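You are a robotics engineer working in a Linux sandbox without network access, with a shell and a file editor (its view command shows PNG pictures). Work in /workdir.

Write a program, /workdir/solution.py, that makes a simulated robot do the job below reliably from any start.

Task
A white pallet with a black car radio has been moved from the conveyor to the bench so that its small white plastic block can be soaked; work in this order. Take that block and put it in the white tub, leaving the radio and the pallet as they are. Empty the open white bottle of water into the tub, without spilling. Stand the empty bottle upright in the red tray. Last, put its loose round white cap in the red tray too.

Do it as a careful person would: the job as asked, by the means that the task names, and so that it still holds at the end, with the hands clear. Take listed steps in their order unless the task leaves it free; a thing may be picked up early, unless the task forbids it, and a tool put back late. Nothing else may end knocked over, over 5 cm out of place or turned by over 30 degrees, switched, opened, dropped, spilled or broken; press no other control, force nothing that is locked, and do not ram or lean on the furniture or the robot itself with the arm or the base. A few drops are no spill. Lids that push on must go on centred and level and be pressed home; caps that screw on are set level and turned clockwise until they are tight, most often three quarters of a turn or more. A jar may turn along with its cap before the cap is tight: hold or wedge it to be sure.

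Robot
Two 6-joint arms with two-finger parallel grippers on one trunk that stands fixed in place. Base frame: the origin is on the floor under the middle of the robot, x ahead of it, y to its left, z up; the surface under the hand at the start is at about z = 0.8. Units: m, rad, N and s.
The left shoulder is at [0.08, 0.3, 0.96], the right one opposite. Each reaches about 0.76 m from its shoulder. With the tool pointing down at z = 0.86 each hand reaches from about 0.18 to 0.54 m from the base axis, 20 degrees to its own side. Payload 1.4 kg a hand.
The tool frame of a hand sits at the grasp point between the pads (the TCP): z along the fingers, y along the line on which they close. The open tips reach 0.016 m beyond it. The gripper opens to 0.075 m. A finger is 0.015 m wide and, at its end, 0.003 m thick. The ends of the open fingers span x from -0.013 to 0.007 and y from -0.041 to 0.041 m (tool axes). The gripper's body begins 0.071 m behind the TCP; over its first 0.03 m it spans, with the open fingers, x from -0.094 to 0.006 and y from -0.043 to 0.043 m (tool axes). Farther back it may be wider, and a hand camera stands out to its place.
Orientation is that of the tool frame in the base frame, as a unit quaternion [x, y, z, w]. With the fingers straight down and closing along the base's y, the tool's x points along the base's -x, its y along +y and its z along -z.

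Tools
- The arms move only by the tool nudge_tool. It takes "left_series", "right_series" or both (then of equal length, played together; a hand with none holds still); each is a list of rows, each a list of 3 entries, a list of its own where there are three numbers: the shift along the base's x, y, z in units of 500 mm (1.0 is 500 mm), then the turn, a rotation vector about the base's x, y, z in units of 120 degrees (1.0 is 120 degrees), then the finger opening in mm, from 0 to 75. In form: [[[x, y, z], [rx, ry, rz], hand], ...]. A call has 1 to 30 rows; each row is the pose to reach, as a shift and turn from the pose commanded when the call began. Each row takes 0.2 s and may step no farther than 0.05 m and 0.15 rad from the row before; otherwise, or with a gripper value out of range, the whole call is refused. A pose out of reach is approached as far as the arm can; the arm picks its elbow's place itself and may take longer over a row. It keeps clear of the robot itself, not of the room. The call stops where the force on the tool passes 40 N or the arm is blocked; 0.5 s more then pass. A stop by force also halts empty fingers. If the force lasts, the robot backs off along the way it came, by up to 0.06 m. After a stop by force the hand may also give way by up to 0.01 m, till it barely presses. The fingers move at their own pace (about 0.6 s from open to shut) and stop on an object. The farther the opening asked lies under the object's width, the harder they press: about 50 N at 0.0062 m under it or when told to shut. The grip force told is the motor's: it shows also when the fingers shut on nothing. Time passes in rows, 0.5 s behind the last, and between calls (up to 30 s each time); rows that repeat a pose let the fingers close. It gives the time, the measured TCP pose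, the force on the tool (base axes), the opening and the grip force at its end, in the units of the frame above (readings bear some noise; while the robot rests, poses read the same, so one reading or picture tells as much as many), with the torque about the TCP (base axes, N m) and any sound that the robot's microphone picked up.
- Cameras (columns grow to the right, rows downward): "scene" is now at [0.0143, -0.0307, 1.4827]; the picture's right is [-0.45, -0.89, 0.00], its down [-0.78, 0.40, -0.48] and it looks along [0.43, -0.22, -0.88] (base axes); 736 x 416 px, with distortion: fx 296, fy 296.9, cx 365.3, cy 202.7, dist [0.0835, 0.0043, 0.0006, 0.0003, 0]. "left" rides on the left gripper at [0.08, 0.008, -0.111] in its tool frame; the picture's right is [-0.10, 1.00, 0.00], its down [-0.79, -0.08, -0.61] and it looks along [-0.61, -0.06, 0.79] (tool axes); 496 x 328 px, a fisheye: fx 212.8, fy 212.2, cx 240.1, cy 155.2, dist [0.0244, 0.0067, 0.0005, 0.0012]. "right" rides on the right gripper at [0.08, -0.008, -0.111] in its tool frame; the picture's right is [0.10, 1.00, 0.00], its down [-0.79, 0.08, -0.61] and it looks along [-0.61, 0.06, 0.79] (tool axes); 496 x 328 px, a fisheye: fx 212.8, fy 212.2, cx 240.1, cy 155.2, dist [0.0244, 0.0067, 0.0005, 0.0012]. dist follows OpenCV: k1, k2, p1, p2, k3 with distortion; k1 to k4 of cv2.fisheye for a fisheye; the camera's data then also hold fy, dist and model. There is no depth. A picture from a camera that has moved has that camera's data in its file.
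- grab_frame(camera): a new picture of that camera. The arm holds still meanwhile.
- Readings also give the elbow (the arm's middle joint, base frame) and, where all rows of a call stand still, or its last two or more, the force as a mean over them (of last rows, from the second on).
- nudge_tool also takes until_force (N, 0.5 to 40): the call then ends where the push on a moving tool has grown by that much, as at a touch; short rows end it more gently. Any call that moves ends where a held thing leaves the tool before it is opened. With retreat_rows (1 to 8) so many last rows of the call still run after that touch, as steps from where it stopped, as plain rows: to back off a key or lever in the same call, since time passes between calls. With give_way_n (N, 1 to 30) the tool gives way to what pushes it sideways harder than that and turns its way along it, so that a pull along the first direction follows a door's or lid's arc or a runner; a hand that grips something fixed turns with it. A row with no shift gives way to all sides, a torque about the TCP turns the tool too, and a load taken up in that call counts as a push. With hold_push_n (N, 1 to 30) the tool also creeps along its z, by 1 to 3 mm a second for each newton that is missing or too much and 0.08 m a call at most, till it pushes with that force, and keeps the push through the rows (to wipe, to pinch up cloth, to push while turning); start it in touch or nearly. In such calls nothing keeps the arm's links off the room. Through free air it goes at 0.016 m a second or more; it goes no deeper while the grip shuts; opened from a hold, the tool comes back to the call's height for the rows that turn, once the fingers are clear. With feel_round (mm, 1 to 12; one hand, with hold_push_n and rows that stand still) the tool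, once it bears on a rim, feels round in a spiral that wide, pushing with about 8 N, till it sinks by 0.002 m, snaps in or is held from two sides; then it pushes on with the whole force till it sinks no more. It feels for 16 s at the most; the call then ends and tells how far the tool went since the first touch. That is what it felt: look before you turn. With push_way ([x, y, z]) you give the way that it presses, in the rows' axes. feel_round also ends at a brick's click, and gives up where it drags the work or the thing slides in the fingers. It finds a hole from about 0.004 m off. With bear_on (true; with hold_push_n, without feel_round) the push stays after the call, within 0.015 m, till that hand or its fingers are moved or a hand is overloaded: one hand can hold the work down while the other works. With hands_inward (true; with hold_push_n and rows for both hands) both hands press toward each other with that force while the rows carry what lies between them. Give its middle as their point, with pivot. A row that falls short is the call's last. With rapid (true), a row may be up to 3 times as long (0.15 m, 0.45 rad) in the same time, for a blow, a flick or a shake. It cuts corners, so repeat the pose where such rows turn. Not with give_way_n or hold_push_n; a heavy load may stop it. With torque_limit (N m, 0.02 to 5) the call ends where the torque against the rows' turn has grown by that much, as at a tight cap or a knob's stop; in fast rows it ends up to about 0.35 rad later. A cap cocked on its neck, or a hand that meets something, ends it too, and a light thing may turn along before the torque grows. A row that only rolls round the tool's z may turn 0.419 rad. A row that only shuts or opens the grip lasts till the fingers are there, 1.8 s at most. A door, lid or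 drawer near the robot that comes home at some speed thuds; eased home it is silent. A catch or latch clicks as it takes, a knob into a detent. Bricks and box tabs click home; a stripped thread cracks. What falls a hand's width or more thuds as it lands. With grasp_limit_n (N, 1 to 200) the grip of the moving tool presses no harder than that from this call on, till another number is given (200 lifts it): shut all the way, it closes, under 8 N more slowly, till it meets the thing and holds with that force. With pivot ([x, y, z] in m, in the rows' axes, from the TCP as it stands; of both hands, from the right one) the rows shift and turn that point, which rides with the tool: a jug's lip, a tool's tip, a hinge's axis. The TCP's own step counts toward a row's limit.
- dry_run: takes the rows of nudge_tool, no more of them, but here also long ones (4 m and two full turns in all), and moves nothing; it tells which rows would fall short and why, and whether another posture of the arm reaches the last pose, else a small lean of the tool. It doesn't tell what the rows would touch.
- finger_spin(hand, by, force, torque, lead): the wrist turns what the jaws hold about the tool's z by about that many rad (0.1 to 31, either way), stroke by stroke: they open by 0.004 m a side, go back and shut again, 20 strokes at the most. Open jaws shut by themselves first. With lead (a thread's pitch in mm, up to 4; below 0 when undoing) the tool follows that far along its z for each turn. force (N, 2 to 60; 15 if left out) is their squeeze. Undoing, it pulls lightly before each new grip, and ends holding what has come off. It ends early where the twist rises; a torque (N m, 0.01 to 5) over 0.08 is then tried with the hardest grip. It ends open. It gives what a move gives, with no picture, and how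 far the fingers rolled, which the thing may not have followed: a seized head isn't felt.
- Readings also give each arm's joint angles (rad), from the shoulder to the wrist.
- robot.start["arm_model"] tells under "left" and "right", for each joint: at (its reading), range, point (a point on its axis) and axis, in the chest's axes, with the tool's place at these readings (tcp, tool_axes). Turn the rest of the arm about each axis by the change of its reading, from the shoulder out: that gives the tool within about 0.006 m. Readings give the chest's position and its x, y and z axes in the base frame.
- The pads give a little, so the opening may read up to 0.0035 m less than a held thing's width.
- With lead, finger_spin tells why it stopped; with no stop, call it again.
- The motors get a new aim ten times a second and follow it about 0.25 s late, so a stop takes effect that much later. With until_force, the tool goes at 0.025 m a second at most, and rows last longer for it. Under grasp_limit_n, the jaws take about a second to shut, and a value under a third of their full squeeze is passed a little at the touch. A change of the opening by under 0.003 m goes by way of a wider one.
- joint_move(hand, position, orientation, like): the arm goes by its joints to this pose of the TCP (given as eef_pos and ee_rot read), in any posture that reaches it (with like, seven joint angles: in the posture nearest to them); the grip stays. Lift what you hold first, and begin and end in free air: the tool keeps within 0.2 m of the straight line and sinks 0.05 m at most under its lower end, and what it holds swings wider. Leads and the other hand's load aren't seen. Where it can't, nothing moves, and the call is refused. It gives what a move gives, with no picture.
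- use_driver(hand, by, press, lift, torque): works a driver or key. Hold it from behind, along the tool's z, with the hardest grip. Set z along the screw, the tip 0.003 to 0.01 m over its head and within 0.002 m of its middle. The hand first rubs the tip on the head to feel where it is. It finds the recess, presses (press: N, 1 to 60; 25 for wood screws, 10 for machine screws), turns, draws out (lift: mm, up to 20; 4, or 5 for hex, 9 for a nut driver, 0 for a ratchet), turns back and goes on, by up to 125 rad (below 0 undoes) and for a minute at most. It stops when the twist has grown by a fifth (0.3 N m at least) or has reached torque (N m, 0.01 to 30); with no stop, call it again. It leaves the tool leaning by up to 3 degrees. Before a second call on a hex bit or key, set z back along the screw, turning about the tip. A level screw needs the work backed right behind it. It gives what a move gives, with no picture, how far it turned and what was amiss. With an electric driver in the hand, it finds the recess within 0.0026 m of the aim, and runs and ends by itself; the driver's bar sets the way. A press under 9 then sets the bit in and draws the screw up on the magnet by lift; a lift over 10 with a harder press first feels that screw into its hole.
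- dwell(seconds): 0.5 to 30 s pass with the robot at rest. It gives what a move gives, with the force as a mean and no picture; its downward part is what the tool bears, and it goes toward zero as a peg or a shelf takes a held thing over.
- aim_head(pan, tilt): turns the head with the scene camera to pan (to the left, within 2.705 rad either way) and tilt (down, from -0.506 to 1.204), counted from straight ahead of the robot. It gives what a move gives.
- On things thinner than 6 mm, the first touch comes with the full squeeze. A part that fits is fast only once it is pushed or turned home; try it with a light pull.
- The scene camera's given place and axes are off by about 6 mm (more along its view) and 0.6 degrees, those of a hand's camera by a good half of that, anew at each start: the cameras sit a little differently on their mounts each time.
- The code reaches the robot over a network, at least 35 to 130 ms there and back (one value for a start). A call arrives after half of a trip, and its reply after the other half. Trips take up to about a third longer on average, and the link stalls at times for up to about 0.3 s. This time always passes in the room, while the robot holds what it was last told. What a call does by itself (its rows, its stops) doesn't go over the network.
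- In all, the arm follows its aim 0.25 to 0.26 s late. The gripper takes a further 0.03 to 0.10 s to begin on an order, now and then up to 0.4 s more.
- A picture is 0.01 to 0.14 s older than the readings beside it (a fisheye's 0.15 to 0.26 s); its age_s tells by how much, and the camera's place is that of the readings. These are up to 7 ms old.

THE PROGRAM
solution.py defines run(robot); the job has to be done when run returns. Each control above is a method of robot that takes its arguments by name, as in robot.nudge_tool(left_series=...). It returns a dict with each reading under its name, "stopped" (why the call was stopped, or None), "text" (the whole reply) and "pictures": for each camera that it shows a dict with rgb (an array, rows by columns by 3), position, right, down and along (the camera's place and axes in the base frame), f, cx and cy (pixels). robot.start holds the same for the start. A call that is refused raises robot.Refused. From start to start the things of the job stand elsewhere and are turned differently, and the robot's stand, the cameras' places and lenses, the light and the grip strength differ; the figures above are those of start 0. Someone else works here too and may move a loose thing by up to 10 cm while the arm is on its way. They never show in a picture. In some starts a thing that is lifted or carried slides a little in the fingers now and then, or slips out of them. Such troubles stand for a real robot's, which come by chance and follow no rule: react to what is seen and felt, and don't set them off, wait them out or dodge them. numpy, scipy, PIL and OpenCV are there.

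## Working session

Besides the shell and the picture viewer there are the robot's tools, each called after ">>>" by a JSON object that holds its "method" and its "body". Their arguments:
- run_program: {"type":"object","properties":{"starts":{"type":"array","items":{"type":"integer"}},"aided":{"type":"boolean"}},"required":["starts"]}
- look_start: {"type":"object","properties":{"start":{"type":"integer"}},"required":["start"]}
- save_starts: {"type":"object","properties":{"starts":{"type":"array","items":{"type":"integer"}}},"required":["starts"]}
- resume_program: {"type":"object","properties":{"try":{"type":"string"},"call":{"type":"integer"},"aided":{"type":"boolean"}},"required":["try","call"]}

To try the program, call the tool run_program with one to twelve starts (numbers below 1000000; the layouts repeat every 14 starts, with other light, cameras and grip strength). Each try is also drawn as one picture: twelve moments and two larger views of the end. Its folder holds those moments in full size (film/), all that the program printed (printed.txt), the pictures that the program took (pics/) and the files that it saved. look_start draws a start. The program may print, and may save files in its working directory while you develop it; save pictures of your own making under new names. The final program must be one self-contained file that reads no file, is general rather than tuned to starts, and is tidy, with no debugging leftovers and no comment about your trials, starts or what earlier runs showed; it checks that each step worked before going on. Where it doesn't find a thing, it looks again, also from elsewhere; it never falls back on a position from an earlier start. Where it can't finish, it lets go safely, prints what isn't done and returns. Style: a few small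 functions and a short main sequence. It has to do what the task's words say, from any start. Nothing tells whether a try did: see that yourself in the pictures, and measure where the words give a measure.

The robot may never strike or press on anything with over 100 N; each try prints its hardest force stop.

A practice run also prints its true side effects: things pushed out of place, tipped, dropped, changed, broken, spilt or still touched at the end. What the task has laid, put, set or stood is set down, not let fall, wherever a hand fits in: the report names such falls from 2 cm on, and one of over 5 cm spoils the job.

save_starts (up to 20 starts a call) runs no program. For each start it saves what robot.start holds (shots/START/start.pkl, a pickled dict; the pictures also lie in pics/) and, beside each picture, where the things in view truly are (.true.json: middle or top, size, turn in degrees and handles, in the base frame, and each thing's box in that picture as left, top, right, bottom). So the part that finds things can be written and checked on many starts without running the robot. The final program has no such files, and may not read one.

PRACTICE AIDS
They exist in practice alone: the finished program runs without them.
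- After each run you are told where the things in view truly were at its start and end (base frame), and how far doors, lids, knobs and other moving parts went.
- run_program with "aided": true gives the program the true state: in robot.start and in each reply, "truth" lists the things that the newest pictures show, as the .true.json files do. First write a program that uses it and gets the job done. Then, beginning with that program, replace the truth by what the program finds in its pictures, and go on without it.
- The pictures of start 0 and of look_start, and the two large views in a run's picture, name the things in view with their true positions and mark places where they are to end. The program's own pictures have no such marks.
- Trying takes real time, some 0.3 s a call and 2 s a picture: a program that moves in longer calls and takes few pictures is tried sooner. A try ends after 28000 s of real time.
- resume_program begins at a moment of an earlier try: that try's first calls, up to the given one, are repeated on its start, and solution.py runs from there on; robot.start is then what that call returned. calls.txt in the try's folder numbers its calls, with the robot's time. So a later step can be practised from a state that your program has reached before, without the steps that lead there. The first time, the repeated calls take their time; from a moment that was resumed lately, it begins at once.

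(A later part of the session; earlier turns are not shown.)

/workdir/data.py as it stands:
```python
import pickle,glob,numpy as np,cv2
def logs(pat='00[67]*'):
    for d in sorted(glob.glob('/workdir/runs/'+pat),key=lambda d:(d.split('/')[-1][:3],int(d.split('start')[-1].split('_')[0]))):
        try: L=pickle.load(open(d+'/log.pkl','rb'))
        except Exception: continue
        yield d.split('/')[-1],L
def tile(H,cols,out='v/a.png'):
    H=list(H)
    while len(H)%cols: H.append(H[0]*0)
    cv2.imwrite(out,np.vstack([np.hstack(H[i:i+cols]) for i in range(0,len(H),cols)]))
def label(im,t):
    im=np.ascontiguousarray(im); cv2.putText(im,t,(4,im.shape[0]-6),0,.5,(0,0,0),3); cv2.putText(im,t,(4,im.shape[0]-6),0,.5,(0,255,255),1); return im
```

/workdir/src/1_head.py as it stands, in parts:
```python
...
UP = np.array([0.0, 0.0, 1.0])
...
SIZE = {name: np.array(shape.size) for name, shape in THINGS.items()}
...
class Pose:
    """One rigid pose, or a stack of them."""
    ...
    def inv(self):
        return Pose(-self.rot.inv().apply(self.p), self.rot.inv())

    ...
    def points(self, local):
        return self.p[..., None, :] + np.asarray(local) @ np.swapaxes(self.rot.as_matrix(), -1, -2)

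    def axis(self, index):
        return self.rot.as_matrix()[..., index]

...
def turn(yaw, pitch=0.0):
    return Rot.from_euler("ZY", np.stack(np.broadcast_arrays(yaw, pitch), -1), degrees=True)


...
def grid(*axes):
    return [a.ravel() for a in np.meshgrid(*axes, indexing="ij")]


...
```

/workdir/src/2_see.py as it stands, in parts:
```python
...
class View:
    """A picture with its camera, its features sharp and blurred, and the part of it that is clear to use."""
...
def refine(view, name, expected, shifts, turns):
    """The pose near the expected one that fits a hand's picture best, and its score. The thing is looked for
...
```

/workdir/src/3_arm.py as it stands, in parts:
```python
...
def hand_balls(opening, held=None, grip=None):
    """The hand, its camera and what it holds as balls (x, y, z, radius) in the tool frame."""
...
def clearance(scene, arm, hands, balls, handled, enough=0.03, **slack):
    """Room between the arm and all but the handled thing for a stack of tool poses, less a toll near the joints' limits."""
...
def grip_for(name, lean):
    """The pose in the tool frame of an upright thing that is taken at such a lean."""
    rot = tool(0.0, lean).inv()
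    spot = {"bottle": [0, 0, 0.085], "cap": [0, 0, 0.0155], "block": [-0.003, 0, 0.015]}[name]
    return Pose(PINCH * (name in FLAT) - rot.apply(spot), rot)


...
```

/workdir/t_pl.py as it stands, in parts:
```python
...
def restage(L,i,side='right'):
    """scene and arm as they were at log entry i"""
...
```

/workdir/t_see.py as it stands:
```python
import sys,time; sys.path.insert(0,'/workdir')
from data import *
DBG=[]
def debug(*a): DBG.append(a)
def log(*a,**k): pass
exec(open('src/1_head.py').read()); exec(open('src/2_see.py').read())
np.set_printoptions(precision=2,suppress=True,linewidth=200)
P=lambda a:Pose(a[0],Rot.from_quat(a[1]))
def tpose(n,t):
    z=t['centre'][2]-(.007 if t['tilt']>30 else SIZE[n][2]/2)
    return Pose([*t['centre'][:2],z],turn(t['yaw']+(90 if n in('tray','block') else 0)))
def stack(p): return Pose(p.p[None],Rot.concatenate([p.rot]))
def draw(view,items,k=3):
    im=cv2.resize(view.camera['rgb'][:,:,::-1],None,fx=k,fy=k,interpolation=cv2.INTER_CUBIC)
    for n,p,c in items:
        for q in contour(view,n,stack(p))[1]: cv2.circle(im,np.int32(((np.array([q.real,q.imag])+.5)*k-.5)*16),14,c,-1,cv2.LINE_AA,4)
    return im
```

```bash
cd /workdir; cat > t_pl2.py <<'E'
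exec(open('t_pl.py').read().split('if __name__')[0])
for n,L in logs('013_start31'):
  for i in (21,):
    S,B=restage(L,i); tub=S.things['tub']
    ways,sides,heights=np.arange(-180,180,15.),np.arange(-90,91,15.),np.array([.1,.12,.14,.16,.18])
    for tilt in (55,85,114,130):
        way,side,height,off=grid(ways,sides,heights,[-.025,0,.025])
        rot=turn(way,tilt)*turn(side); throw=np.interp(tilt,[55,80,105,125],[0,.02,.02,.003])
        mouths=tub.p+height[:,None]*UP-throw*turn(way).apply([1.,0,0])+off[:,None]*tub.axis(0)
        hands=Pose(mouths-rot.apply(SIZE['bottle'][2]*UP),rot)*B.grip.inv()
        room=clearance(S,B,hands,hand_balls(.06,'bottle',B.grip),'bottle').reshape(len(ways),len(sides),5,3)
        print('tilt',tilt,'cols ways',ways[0],'..; digit = lowest height idx with room>.018 (centre), letter = only with offset')
        for j,s in enumerate(sides):
            print('%4d'%s,''.join(str(np.argmax(r[:,1]>.018)) if (r[:,1]>.018).any() else 'abcde'[np.argmax((r>.018).any(1))] if (r>.018).any() else '.' for r in room[:,j]))
E
OMP_NUM_THREADS=1 python3 t_pl2.py | pr -4 -t -w 130 -l 14
```

```text
tilt 55 cols ways -180.0 ..; di tilt 85 cols ways -180.0 ..; di tilt 114 cols ways -180.0 ..; d tilt 130 cols ways -180.0 ..; d
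 -90 33................322333	 -90 11................211111	 -90 ......................de	 -90 ........................
 -75 33................322333	 -75 14................311111	 -75 334.....................	 -75 ........................
 -60 3.................322333	 -60 ..................311111	 -60 ........................	 -60 ........................
 -45 ..................d22333	 -45 ..................c111..	 -45 ........................	 -45 ........................
 -30 ...................2233.	 -30 ...................101..	 -30 ...................4....	 -30 ........................
 -15 ....................cd..	 -15 ....................1b..	 -15 ....................3...	 -15 ........................
   0 ........................	   0 ........................	   0 ......e.................	   0 ........................
  15 ........................	  15 ........................	  15 ........................	  15 ........................
  30 ........................	  30 ........................	  30 .......4................	  30 ........................
  45 ........cc..............	  45 ........e...............	  45 ........4...............	  45 ........................
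  60 ........cc..............	  60 ........bb..............	  60 ........4...............	  60 ........................
  75 ........c3d.............	  75 ........b1..............	  75 e.......................	  75 ........................
  90 ........c3..............	  90 ........b2..............	  90 ..e.....................	  90 ........................
```

```bash
cd /workdir; cat > t_pl2.py <<'E'
exec(open('t_pl.py').read().split('if __name__')[0])
for n,L in logs('013_start31'):
  S,B=restage(L,21); tub=S.things['tub']; cols=[]
  for lean in (48,56):
    B.grip=grip_for('bottle',lean)
    ways,sides,heights=np.arange(-180,180,15.),np.arange(-105,106,15.),np.arange(.1,.29,.02)
    for tilt in (85,105,120,130):
        way,side,height,off=grid(ways,sides,heights,[-.025,0,.025])
        rot=turn(way,tilt)*turn(side); throw=np.interp(tilt,[55,80,105,125],[0,.02,.02,.003])
        mouths=tub.p+height[:,None]*UP-throw*turn(way).apply([1.,0,0])+off[:,None]*tub.axis(0)
        hands=Pose(mouths-rot.apply(SIZE['bottle'][2]*UP),rot)*B.grip.inv()
        room=clearance(S,B,hands,hand_balls(.06,'bottle',B.grip),'bottle').reshape(len(ways),len(sides),10,3)
        cols.append([('lean %d tilt %d'%(lean,tilt)).ljust(29)]+['%4d '%s+''.join(str(np.argmax(r[:,1]>.016)) if (r[:,1]>.016).any() else 'abcdefghij'[np.argmax((r>.016).any(1))] if (r>.016).any() else '.' for r in room[:,j]) for j,s in enumerate(sides)])
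  for k in (0,4):
    for r in zip(*cols[k:k+4]): print(' '.join(r))
E
OMP_NUM_THREADS=1 python3 t_pl2.py
```

```text
lean 48 tilt 85               lean 48 tilt 105              lean 48 tilt 120              lean 48 tilt 130             
-105 3366...............22332 -105 78h.................8777 -105 ......................jj -105 ........................
 -90 1167..............211111  -90 4458................d223  -90 79j....................7  -90 j......................i
 -75 14................211111  -75 2245..................11  -75 .45.....................  -75 .7h.....................
 -60 ..................311111  -60 ..................e1....  -60 ...4....................  -60 ...7....................
 -45 ..................c000..  -45 ...................1c...  -45 ........................  -45 ........................
 -30 ...................101..  -30 ...................31...  -30 ........................  -30 ........................
 -15 ....................01..  -15 ....................2...  -15 ........................  -15 ........................
   0 ........................    0 ........................    0 ........................    0 ........................
  15 ........................   15 ......5.................   15 .......d................   15 ........................
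  30 ......gg................   30 .......5................   30 .......4................   30 ........................
  45 .....666b...............   45 .......54...............   45 ........4...............   45 ........................
  60 ....766651..............   60 ......654b..............   60 ........................   60 ........................
  75 ..76666651..............   75 ..6666554...............   75 556.....................   75 h55.....................
  90 .566666652..............   90 756666555...............   90 .66655..................   90 .j877...................
 105 8777666663..............  105 .7766666h...............  105 ..i8888.................  105 ....jj..................
lean 56 tilt 85               lean 56 tilt 105              lean 56 tilt 120              lean 56 tilt 130             
-105 446...............843333 -105 89..................8877 -105 .....................jjj -105 ........................
 -90 226...............111111  -90 445.................2223  -90 79....................66  -90 i......................8
 -75 15...............4111111  -75 224................11111  -75 .45.....................  -75 .59.....................
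 -60 .................c100011  -60 ..................001...  -60 ........................  -60 ........................
 -45 ..................1000..  -45 ..................301...  -45 ........................  -45 ........................
 -30 ..................b001..  -30 ...................10...  -30 ...................2....  -30 ........................
 -15 ...................b01..  -15 ....................1...  -15 ....................2...  -15 ........................
   0 ........................    0 ........................    0 ........................    0 ........................
  15 ........................   15 ......f.................   15 ........................   15 .......c................
  30 ......gga...............   30 ......55d...............   30 .......3................   30 ........................
  45 .....7665a..............   45 ......654b..............   45 ........3...............   45 ........................
  60 ....766651b.............   60 ......6541..............   60 ........................   60 ........................
  75 ...76666511.............   75 ....665541..............   75 .5......................   75 .5......................
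  90 .666666651..............   90 .666665543..............   90 .76665..................   90 .i866...................
 105 .777666663..............  105 .86776665...............  105 ..i9878.................  105 ...ji9..................
```

```bash
cd /workdir; cat > t_gl.py <<'E'
exec(open('t_see.py').read())
np.set_printoptions(precision=0,suppress=True)
def mk(l):
    v=View(l['pic']); v.clear=np.float32(l['clear']); return v
def work(a):
    n,L=a; out=[]; H=[]
    for i,l in enumerate(L):
        if l['held']=='bottle' and l['name']=='tray' and L[i+1]['tag']=='released' and l['tag']=='sight':
            v=mk(l); hand,grip,tray=P(l['hand']),P(l['grip']),P(l['expected'])
            tt=tpose('tray',l['truth']['tray']); rel=np.array(l['truth']['bottle']['centre'])-tt.p
            err=lambda seen:((tray*seen.inv()*hand*grip).points([[0,0,.074]])[0]-tray.p-rel)*1000
            seen=P(l['seen'])
            o=f"{n} belief err {err(tray)} fit {l['score']:.2f} err {err(seen)} rot {(tray.inv()*seen).rot.as_rotvec(degrees=True)}"
            for sh,tu in (([.02,.02,.01],[1.5,1.5,3]),([.012,.012,.008],[1,1,2])):
                sc,s2=refine(v,'tray',tray,sh,tu); o+=f' | {sc:.2f} {err(s2)}'
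            out.append(o)
            im=draw(v,[('tray',tray,(0,0,255)),('tray',seen,(0,255,0)),('bottle',hand*grip,(255,255,0))],1); im[v.clear==0]=im[v.clear==0]*.7
            H.append(label(im[:230],n[4:]))
    return '\n'.join(out),H
if __name__=='__main__':
    from multiprocessing import Pool
    A=[]
    for r,H in Pool(2).map(work,list(logs(sys.argv[1]))): print(r); A+=H[:2]
    tile(A,3)
E
OMP_NUM_THREADS=1 python3 t_gl.py '013*'
```

```text
013_start28 belief err [-9. -9.  5.] fit 1.14 err [-6. -1.  2.] rot [1. 1. 2.] | 1.08 [-7. -1.  2.] | 1.03 [-8. -1.  2.]
013_start29 belief err [-8. -4. 10.] fit 1.11 err [-1. -2.  0.] rot [-2.  1. -1.] | 1.05 [-0. -2.  0.] | 0.94 [ 0. -2.  0.]

013_start38 belief err [ 1. -6. -0.] fit 0.99 err [  3. -23.   1.] rot [1. 0. 1.] | 0.96 [  3. -22.   1.] | 0.86 [-2. -4. -2.]
013_start44 belief err [-16.   7.  12.] fit 0.80 err [-7. -2. -0.] rot [ 1. -2. -1.] | 0.69 [-8. -3.  0.] | 0.53 [-15.  10.   7.]
013_start48 belief err [-0. -4.  4.] fit 1.06 err [ 2. -8.  1.] rot [-1.  2.  2.] | 1.00 [ 5. -8.  2.] | 0.99 [ 6. -8.  3.]
```

View /workdir/v/a.png

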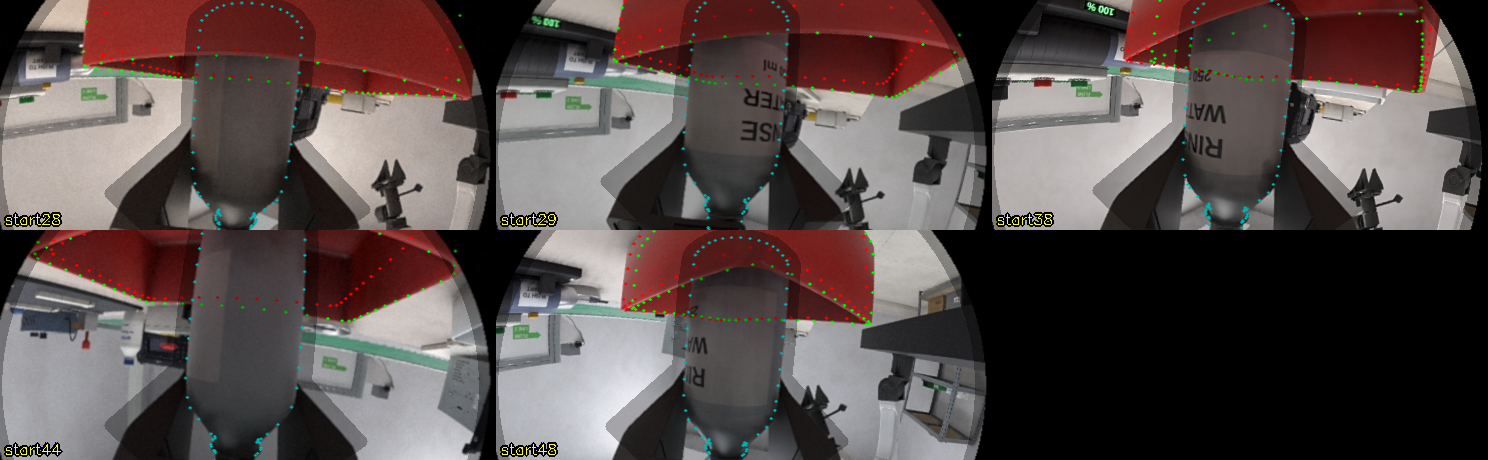

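```bash
cd /workdir && wc -l src/*.py && cat src/1_head.py src/2_see.py
```

```text
  206 src/1_head.py
  190 src/2_see.py
  244 src/3_arm.py
  277 src/4_skills.py
   42 src/9_debug.py
  959 total
"""Soak the pallet's block: block into the tub, water over it, bottle and cap into the red tray.

The head camera maps the bench. Near a thing, the hand's own camera tells where the hand truly is on that map.
Lengths are in metres and angles in degrees, unless noted; a thing's pose is that of the middle of its foot.
"""
import copy
import functools
from typing import Callable, NamedTuple

import cv2
import numpy as np
from scipy import ndimage
from scipy.spatial.transform import Rotation as Rot

BENCH = 0.80
UP = np.array([0.0, 0.0, 1.0])
MAP, MAP_STEP = ((0.15, 0.95), (-0.6, 0.6)), 0.004


class Shape(NamedTuple):
    size: tuple                 # along its x, y and z; the fingers close along y
    corner: float               # radius of its upright corners
    far_match: float            # a poorer fit to a picture of the whole bench is not this thing
    near_match: float           # the same for a close look
    hole: tuple = ()            # a dark spot, then the light spots that it stands out against


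THINGS = {
    "tub": Shape((0.130, 0.090, 0.040), 0.010, 0.65, 0.65),
    "bottle": Shape((0.060, 0.060, 0.148), 0.030, 0.55, 0.45, ((0, 0, 0.148), (0, 0, 0.12), (0, 0, 0.1))),
    "tray": Shape((0.160, 0.110, 0.055), 0.008, 0.5, 0.5),
    "cap": Shape((0.030, 0.030, 0.016), 0.015, 0.92, 0.55),
    "block": Shape((0.026, 0.050, 0.018), 0.0005, 0.75, 0.92,
                   tuple((x, y, 0.018) for x, y in ((-0.004, -0.006), (-0.004, -0.016), (-0.004, 0.004), (0.006, -0.006)))),
}
SIZE = {name: np.array(shape.size) for name, shape in THINGS.items()}
ROUND, FLAT, BOXES = ("cap", "bottle"), ("cap", "block"), ("tub", "tray")
WALL = 0.004                    # thickness of a box's bottom and sides
BOTTLE_PROFILE = [(0.026, 0.0), *((0.03, z) for z in np.linspace(0.005, 0.098, 10)), (0.027, 0.108),
                  (0.018, 0.119), (0.0125, 0.125), (0.0145, 0.13), (0.012, 0.134), (0.0115, 0.148)]
OPENING = {"block": 75, "cap": 60, "bottle": 75}        # mm, on the way to each
POUR_TILTS = np.array([55, 68, 78, 85, 92, 99, 106, 114, 122, 130.0])

# In the tool frame: the spot of the pads that takes flat things, the camera, and hulls of a shut finger and the palm.
PINCH, CAMERA = np.array([-0.001, 0.0, 0.008]), np.array([0.08, 0.0, -0.111])
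FINGER = np.array([(-0.013, 0, 0.018), (0.007, 0, 0.018), (0.007, 0.005, 0.018), (0.007, 0, -0.06),
                   (0.007, 0.032, -0.05), (-0.07, 0, -0.05), (-0.02, 0, 0)])
PALM = np.array([(x, y, z) for x in (-0.094, 0.006) for y in (-0.043, 0.043) for z in (-0.071, -0.1)])


class Trouble(Exception):
    """A step did not go as planned; a new look may put it right."""


# ---------------------------------------------------------------- geometry

class Pose:
    """One rigid pose, or a stack of them."""

    def __init__(self, p, rot):
        self.p, self.rot = np.asarray(p, float), rot

    def __mul__(self, other):
        return Pose(self.p + self.rot.apply(other.p), self.rot * other.rot)

    def __getitem__(self, index):
        return Pose(self.p[index], self.rot[index])

    def inv(self):
        return Pose(-self.rot.inv().apply(self.p), self.rot.inv())

    def shifted(self, by):
        return Pose(self.p + by, self.rot)

    def points(self, local):
        return self.p[..., None, :] + np.asarray(local) @ np.swapaxes(self.rot.as_matrix(), -1, -2)

    def axis(self, index):
        return self.rot.as_matrix()[..., index]

    def yaw(self):
        x = self.axis(0)
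        return np.degrees(np.arctan2(x[..., 1], x[..., 0]))

    def lean(self):
        """The angle of its z from straight down."""
        return np.degrees(np.arccos(np.clip(-self.axis(2)[..., 2], -1, 1)))


def turn(yaw, pitch=0.0):
    return Rot.from_euler("ZY", np.stack(np.broadcast_arrays(yaw, pitch), -1), degrees=True)


def tool(heading, lean):
    """Fingers closing level, leaning from straight down toward a heading."""
    return turn(heading, 180.0 - lean)


def grid(*axes):
    return [a.ravel() for a in np.meshgrid(*axes, indexing="ij")]


def dot(a, b):
    return (a * b).sum(-1)


def scatter(spread, count):
    return np.random.default_rng(1).uniform(-1, 1, (count, len(spread))) * spread


def maximise(score, seeds, spread, rounds=12, keep=20, count=200):
    """Evolve the best of the seeds (rows) toward a peak of the score; gives the best score and its row."""
    rng = np.random.default_rng(0)
    rows, scores = seeds, score(seeds)
    for k in range(rounds):
        order = np.argsort(-scores)[:keep]
        rows, scores = rows[order], scores[order]
        a, b, c = rows[rng.integers(len(rows), size=(3, count))]
        noise = rng.standard_normal(a.shape) * rng.random((count, 1)) * spread * 0.1**(k / rounds)
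        new = a + rng.choice([0.0, 0.6], (count, 1)) * (b - c) + noise
        rows, scores = np.vstack([rows, new]), np.r_[scores, score(new)]
    return scores.max(), rows[scores.argmax()]


def best(options):
    return max(options, key=lambda option: option[0])


def interpolate(waypoints, step, angle):
    """Poses along straight lines through the waypoints, at most step and angle (rad) apart."""
    places, turns = [], []
    for a, b in zip(waypoints, waypoints[1:]):
        swing = (b.rot * a.rot.inv()).as_rotvec()
        count = int(max(np.linalg.norm(b.p - a.p) / step, np.linalg.norm(swing) / angle)) + 1
        part = np.linspace(0, 1, count + 1)[1:, None]
        places.append(a.p + part * (b.p - a.p))
        turns.append(Rot.from_rotvec(part * swing) * a.rot)
    return Pose(np.vstack(places), Rot.concatenate(turns))


def prism(across, above):
    """Signed distance to an upright solid, from the distances to its outline and to its top."""
    return np.hypot(np.maximum(across, 0), np.maximum(above, 0)) + np.minimum(np.maximum(across, above), 0)


def outline_distance(name, pose, points):
    """Signed distance from points to a thing's outline, seen from above."""
    radius = THINGS[name].corner
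    beyond = abs((points - pose.p) @ pose.rot.as_matrix()) - SIZE[name] / 2 + radius
    return prism(beyond[..., 0], beyond[..., 1]) - radius


@functools.cache
def mesh(name):
    """A thing's surface in its own frame: rings of corners from foot to top, and the planes of the bands of
    faces between them, with its bottom as the first band and its top as the last."""
    radius, ring, ways = THINGS[name].corner, [], []
    for quarter in range(4):
        a, b = SIZE[name][[quarter % 2, 1 - quarter % 2]] / 2 - radius
        side, bend = ([], np.arange(0, 90, 11.25)) if name in ROUND else (np.linspace(-b, b, 10)[1:-1], [0, 45, 90])
        ways.append(turn(90 * quarter + np.r_[np.zeros(len(side)), bend]).apply([1.0, 0, 0]))
        ring.append(turn(90.0 * quarter).apply([[a, y, 0] for y in [*side, *[b] * len(bend)]]))
    profile = BOTTLE_PROFILE if name == "bottle" else [(radius, z) for z in np.linspace(0, SIZE[name][2], 5)]
    corners = np.array([np.vstack(ring) + r * np.vstack(ways) + z * UP for r, z in profile])
    normals = np.cross(np.roll(corners, -1, 1)[:-1] - corners[:-1], np.diff(corners, axis=0))
    normals = np.concatenate([0 * normals[:1] - UP, normals, 0 * normals[:1] + UP])
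    return corners, normals, dot(normals, corners[np.r_[0, :len(corners)]])


def solid(name, pose, swell=1.0):
    return pose.points(swell * mesh(name)[0].reshape(-1, 3))


class Scene:
    """What stands on the bench, as last seen, and what has been done to it."""

    def __init__(self):
        self.things, self.clutter = {}, []
        self.offset = np.zeros(3)           # where a hand is on this map, less where its readings put it
        self.set_down, self.missed, self.pours = set(), set(), 0
        self.shade, self.dry_shade = None, None

    def inside(self, name, box):
        """Whether a thing is seen in a box, or was set down there and is seen nowhere else."""
        if name not in self.things or box not in self.things:
            return name in self.set_down
        return outline_distance(box, self.things[box], self.things[name].p) < 0

    def watered(self):
        return self.pours > 0 and self.shade > self.dry_shade + 0.06

    def free_space(self, points, **slack):
        """Distance from points to the bench and what stands on it. Slack lets them come closer to a thing."""
        height = points[..., 2] - BENCH
        cells = [(points[..., k] - MAP[k][0]) / MAP_STEP for k in (0, 1)]
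        gaps = [height + slack.get("bench", 0.012)]
        for top, across in self.clutter:
            gaps.append(prism(ndimage.map_coordinates(across, cells, order=1, mode="nearest"), height - top))
        for name, pose in self.things.items():
            across, above = outline_distance(name, pose, points), height - SIZE[name][2]
            if name == "bottle":
                gap = np.minimum(prism(across, above + 0.035), prism(across + 0.013, above)) - 0.006
            else:
                gap = prism(abs(across + WALL / 2) - WALL / 2 if name in BOXES else across, above)
            gaps.append(gap + slack.get(name, 0))
        return np.min(gaps, axis=0)
# ---------------------------------------------------------------- seeing

def features(rgb, blur):
    """Layers: the edge's doubled direction (two), brightness, and two hues (cyan over red, green over blue)."""
    log = np.log(rgb.astype(np.float32) + 12)
    light = cv2.GaussianBlur(log.mean(2), (0, 0), blur - 0.4)
    cool = cv2.GaussianBlur(log[..., 1:].mean(2) - log[..., 0], (0, 0), blur)
    green = cv2.GaussianBlur(log[..., 1] - log[..., 2], (0, 0), blur)
    slopes = np.array([dx + 1j * dy for dy, dx in map(np.gradient, (light, 2.5 * cool))])
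    strength = np.sqrt((abs(slopes)**2).sum(0)) + 1e-6
    edge = (slopes**2).sum(0) / strength / (cv2.GaussianBlur(strength, (0, 0), 2.5 * blur) + 0.006 / blur)
    return np.float32(np.dstack([edge.real, edge.imag, light - np.percentile(light, 85), cool, green]))


def sample(layers, pixels):
    """The layers at pixels (column + i row), layer first; all zero outside the picture."""
    table = np.resize(pixels.astype(np.complex64), (pixels.size // 512 + 1, 512))
    values = cv2.remap(layers, table.real, table.imag, cv2.INTER_LINEAR)
    return values.reshape(table.size, -1)[:pixels.size].T.reshape(-1, *pixels.shape)


class View:
    """A picture with its camera, its features sharp and blurred, and the part of it that is clear to use."""

    def __init__(self, picture, correction=Pose(np.zeros(3), Rot.identity())):
        self.camera, self.position = picture, correction.points([picture["position"]])[0]
        self.axes = correction.rot.apply([picture[k] for k in ("right", "down", "along")]).T
        self.on_hand = picture["model"] == "fisheye"
        self.layers = {blur: features(picture["rgb"], blur) for blur in (1, 2.5)}
        rows, columns = np.indices(picture["rgb"].shape[:2])
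        self.clear = np.float32(np.hypot(columns - picture["cx"], rows - picture["cy"]) < 1.12 * picture["f"])

    def pixels(self, points):
        x, y, z = np.moveaxis((points - self.position) @ self.axes, -1, 0)
        lens, off = self.camera, np.hypot(x, y) + 1e-9
        if self.on_hand:
            r, terms = np.arctan2(off, z), lens["dist"]
        else:
            r, terms = off / np.maximum(z, 0.05), lens["dist"][[0, 1, 4]]
        scale = r * np.polyval([*terms[::-1], 1.0], r * r) / off
        return lens["f"] * x * scale + lens["cx"] + 1j * (lens["fy"] * y * scale + lens["cy"])

    def colours(self, points):
        return sample(self.layers[1], self.pixels(points))[2:]

    def without(self, *solids):
        """The view less what the hulls of those sets of points cover."""
        view = copy.copy(self)
        view.clear = self.clear.copy()
        for points in solids:
            pixels = self.pixels(points[(points - self.position) @ self.axes[:, 2] > 0])
            if len(pixels):
                hull = cv2.convexHull(np.int32(np.c_[pixels.real, pixels.imag].round()))
                cv2.fillConvexPoly(view.clear, hull, 0)
                cv2.polylines(view.clear, [hull], True, 0, 9 if self.on_hand else 3)
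        return view


def contour(view, name, poses):
    """The edges that a stack of poses of a thing would show. For each piece: the number of its pose, its middle
    and its run in the picture, and whether it belongs to the silhouette or only to the rim of the top."""
    corners, normals, offsets = mesh(name)
    eyes = poses.rot.inv().apply(view.position - poses.p)
    facing = np.int8(np.tensordot(eyes, normals, (1, 2)) > offsets)
    level, upright = np.diff(facing, axis=1), (np.roll(facing, 1, 2) - facing)[:, 1:-1]
    level[:, -1] += 2 * facing[:, -1] * facing[:, -2]
    kinds = np.concatenate([level, upright], 1).reshape(len(eyes), -1)
    starts = np.concatenate([corners, corners[:-1]]).reshape(-1, 3)
    ends = np.concatenate([np.roll(corners, -1, 1), corners[1:]]).reshape(-1, 3)
    owner, piece = np.nonzero(kinds)
    axes, kind = poses.rot.as_matrix()[owner], kinds[owner, piece]
    a, b = (view.pixels(poses.p[owner] + np.einsum("nij,nj->ni", axes, p[piece])) for p in (starts, ends))
    return owner, (a + b) / 2, (b - a) * np.sign(kind), kind != 2


def match(view, name, poses, blur=1):
    """How well each of a stack of poses of a thing fits a picture: about 1 for the true one. Edges must run
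    along its contour, and what lies inside must be red for the tray, else white and cooler than the bench."""
    owner, middle, run, outer = contour(view, name, poses)
    out = 1j * run / (abs(run) + 1e-9)
    on, inside, outside = (sample(view.layers[blur], middle + away * blur * out) for away in (0, -2.2, 2.2))
    length = abs(run) * sample(view.clear, middle)[0]

    def mean(values, share=1):
        total, seen, whole = (np.bincount(owner, x * share, len(poses.p)) for x in (values * length, length, abs(run)))
        return total / np.maximum(seen, (0.45 if view.on_hand else 0.75) * whole + 1e-9)

    score = mean(np.minimum(((on[0] + 1j * on[1]) * out.conj()**2).real / 1.8, 1))
    if name == "tray":
        return score + mean(0.5 * np.tanh((outside[3] - inside[3]) / 0.4) - 0.4 * (inside[3] > -0.4), outer)
    tint = mean(np.tanh((inside[3] - outside[3]) / 0.035), outer)
    dark, gaudy = (-1.3 if view.on_hand else -0.6) - inside[2], 2 * np.hypot(inside[3], inside[4]) - 0.5
    score += 0.5 * (abs(tint) if name == "block" else tint) - mean(np.clip(4 * np.maximum(dark, gaudy), 0, 1), outer)
    if THINGS[name].hole and not (name == "bottle" and view.on_hand):
        light = view.colours(poses.points(THINGS[name].hole))[0]
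        score += 0.25 * np.tanh((light[:, 1:].min(1) - light[:, 0]) / 0.2)
    return score


def search(view, name, scene):
    """Where on the bench a picture shows a thing, or None. Small things lie clear of all else."""
    small = name in FLAT
    step = 0.004 if small else 0.007
    spots = np.column_stack(grid(np.arange(0.25, 0.8, step), np.arange(-0.52, 0.46, step), [BENCH]))

    def possible(places):
        within = ((places >= spots[0]) & (places <= spots[-1])).all(1)
        return within & (scene.free_space(places + 0.005 * UP) > 0.006) if small else within

    def poses(rows):
        return Pose(np.c_[rows[:, :2], np.full(len(rows), BENCH)], turn(rows[:, 2]))

    def merit(rows):
        return match(view, name, poses(rows)) - ~possible(poses(rows).p)

    light, cool, _ = view.colours(spots + 0.7 * SIZE[name][2] * UP)
    cool -= np.percentile(cool[light > -0.25], 30)
    likely = possible(spots) & (cool < -0.4 if name == "tray" else (cool > 0.012) & (cool < 0.25) & (light > -0.6))
    if likely.sum() < 6:
        return None
    index, yaw = grid(np.flatnonzero(likely), [0] if name in ROUND else np.arange(0, 360 if small else 180, 15))
    parts = np.array_split(np.c_[spots[index, :2], yaw], 6 + len(yaw) // 5000)
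    score, row = best(maximise(merit, seeds, [0.005, 0.005, 8], 8, count=100) for seeds in parts)
    debug('search', name, round(score, 2), row)
    return poses(row[None])[0] if score > THINGS[name].far_match else None


def refine(view, name, expected, shifts, turns):
    """The pose near the expected one that fits a hand's picture best, and its score. The thing is looked for
    within those shifts along, and turns about, its own axes."""
    middle, spread = SIZE[name][2] / 2 * UP, np.r_[shifts, turns]

    def poses(rows):
        rot = Rot.from_rotvec(rows[:, 3:], degrees=True)
        return expected * Pose(middle + rows[:, :3] - rot.apply(middle), rot)

    def merit(blur):
        return lambda rows: match(view, name, poses(rows), blur) - 0.05 * dot(rows, rows / spread**2)

    fine = np.r_[np.minimum(shifts, 0.007), np.array(turns) / 3]
    rough = [maximise(merit(2.5), seeds * [part, part, 1, 1, 1, 1], fine, 8)[1]
             for part, seeds in zip((0.3, 0.4, 0.5, 0.7, 1, 1), np.split(scatter(spread, 24000), 6))]
    score, row = best(maximise(merit(1), row + scatter(fine, 1500), fine / 1.5, 14) for row in rough)
    return score, poses(row[None])[0]


def map_clutter(view):
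    """The dark or gaudy things on the bench, as a height and a map of the distance to what stands that high.
    A wide dark patch is a radio's face, with its case behind it and its flat pallet round it."""
    x, y = np.meshgrid(*(np.arange(*span, MAP_STEP) for span in MAP), indexing="ij")
    points = np.dstack([x, y, np.full_like(x, BENCH + 0.035)])
    colours = view.colours(points)
    middle = (abs(x - 0.5) < 0.12) & (abs(y) < 0.45) & (colours[0] > -0.25)
    light, cool, green = (layer - np.median(layer[middle]) for layer in colours)
    bench = ndimage.binary_opening((abs(light) < 0.2) & (np.hypot(cool, green) < 0.05), iterations=3)
    beyond_edge = np.maximum.accumulate(bench) & (sample(view.clear, view.pixels(points))[0] > 0.9)
    dark = ndimage.binary_fill_holes(ndimage.binary_closing(beyond_edge & (light < -0.8), iterations=2))
    faces = ndimage.binary_opening(dark & (abs(cool) < 0.4), np.ones((24, 40)))
    faces = ndimage.binary_dilation(faces, iterations=12, mask=dark)
    to_tall = ndimage.distance_transform_edt(~ndimage.binary_dilation(faces, [[0], [1], [1]], 25), MAP_STEP)
    low = beyond_edge & ((light < -0.65) | (np.hypot(cool, green) > 0.25)) & (to_tall > 0.07)
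    to_low = ndimage.distance_transform_edt(~ndimage.binary_opening(low), MAP_STEP)
    return [(0.155, to_tall - 0.012), (0.018, to_tall - 0.03), (0.06, to_low - 0.005)]


def tub_shade(view, tub):
    """How dark and blue the inside of the tub is; water adds to both."""
    spots = np.column_stack(grid(np.linspace(-0.045, 0.045, 19), np.linspace(-0.028, 0.028, 13), [0.028]))
    light, cool, _ = view.colours(tub.points(spots))
    return np.mean(2 * cool - light)


def camera_error(view, hand, width):
    """How far a hand's camera sits from its given place (tool frame), by where it shows the dark finger tips."""
    tip = np.array([(-0.021, 0, -0.005), (-0.005, 0, 0.015), (0.006, 0, 0.015), (0.006, 0.002, 0.015), (0.006, 0.01, -0.02)])
    line = np.vstack([np.linspace(a, b, 6, endpoint=False) for a, b in zip(tip, tip[1:])]) + [0, width / 2, 0]

    def contrast(errors, side):
        pixels = view.pixels(hand.points(line * [1, side, 1] - errors[:, None]))
        run = np.diff(pixels)
        middle, across, weights = pixels[:, :-1] + run / 2, side * 1j * run / abs(run), np.sqrt(abs(run))
        outside, inside = (sample(view.layers[1], middle + away * across)[2] for away in (-1, 1))
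        return dot(np.tanh(outside - inside), weights) / weights.sum(1)

    spread = np.array([0.01, 0.008, 0.012])
    score, error = maximise(lambda rows: contrast(rows, 1) + contrast(rows, -1), scatter(spread, 2000), spread / 4)
    debug('camera', round(score, 2), error * 1000)
    return error if score > 0.4 and all(abs(error) < 1.2 * spread) else np.zeros(3)
```

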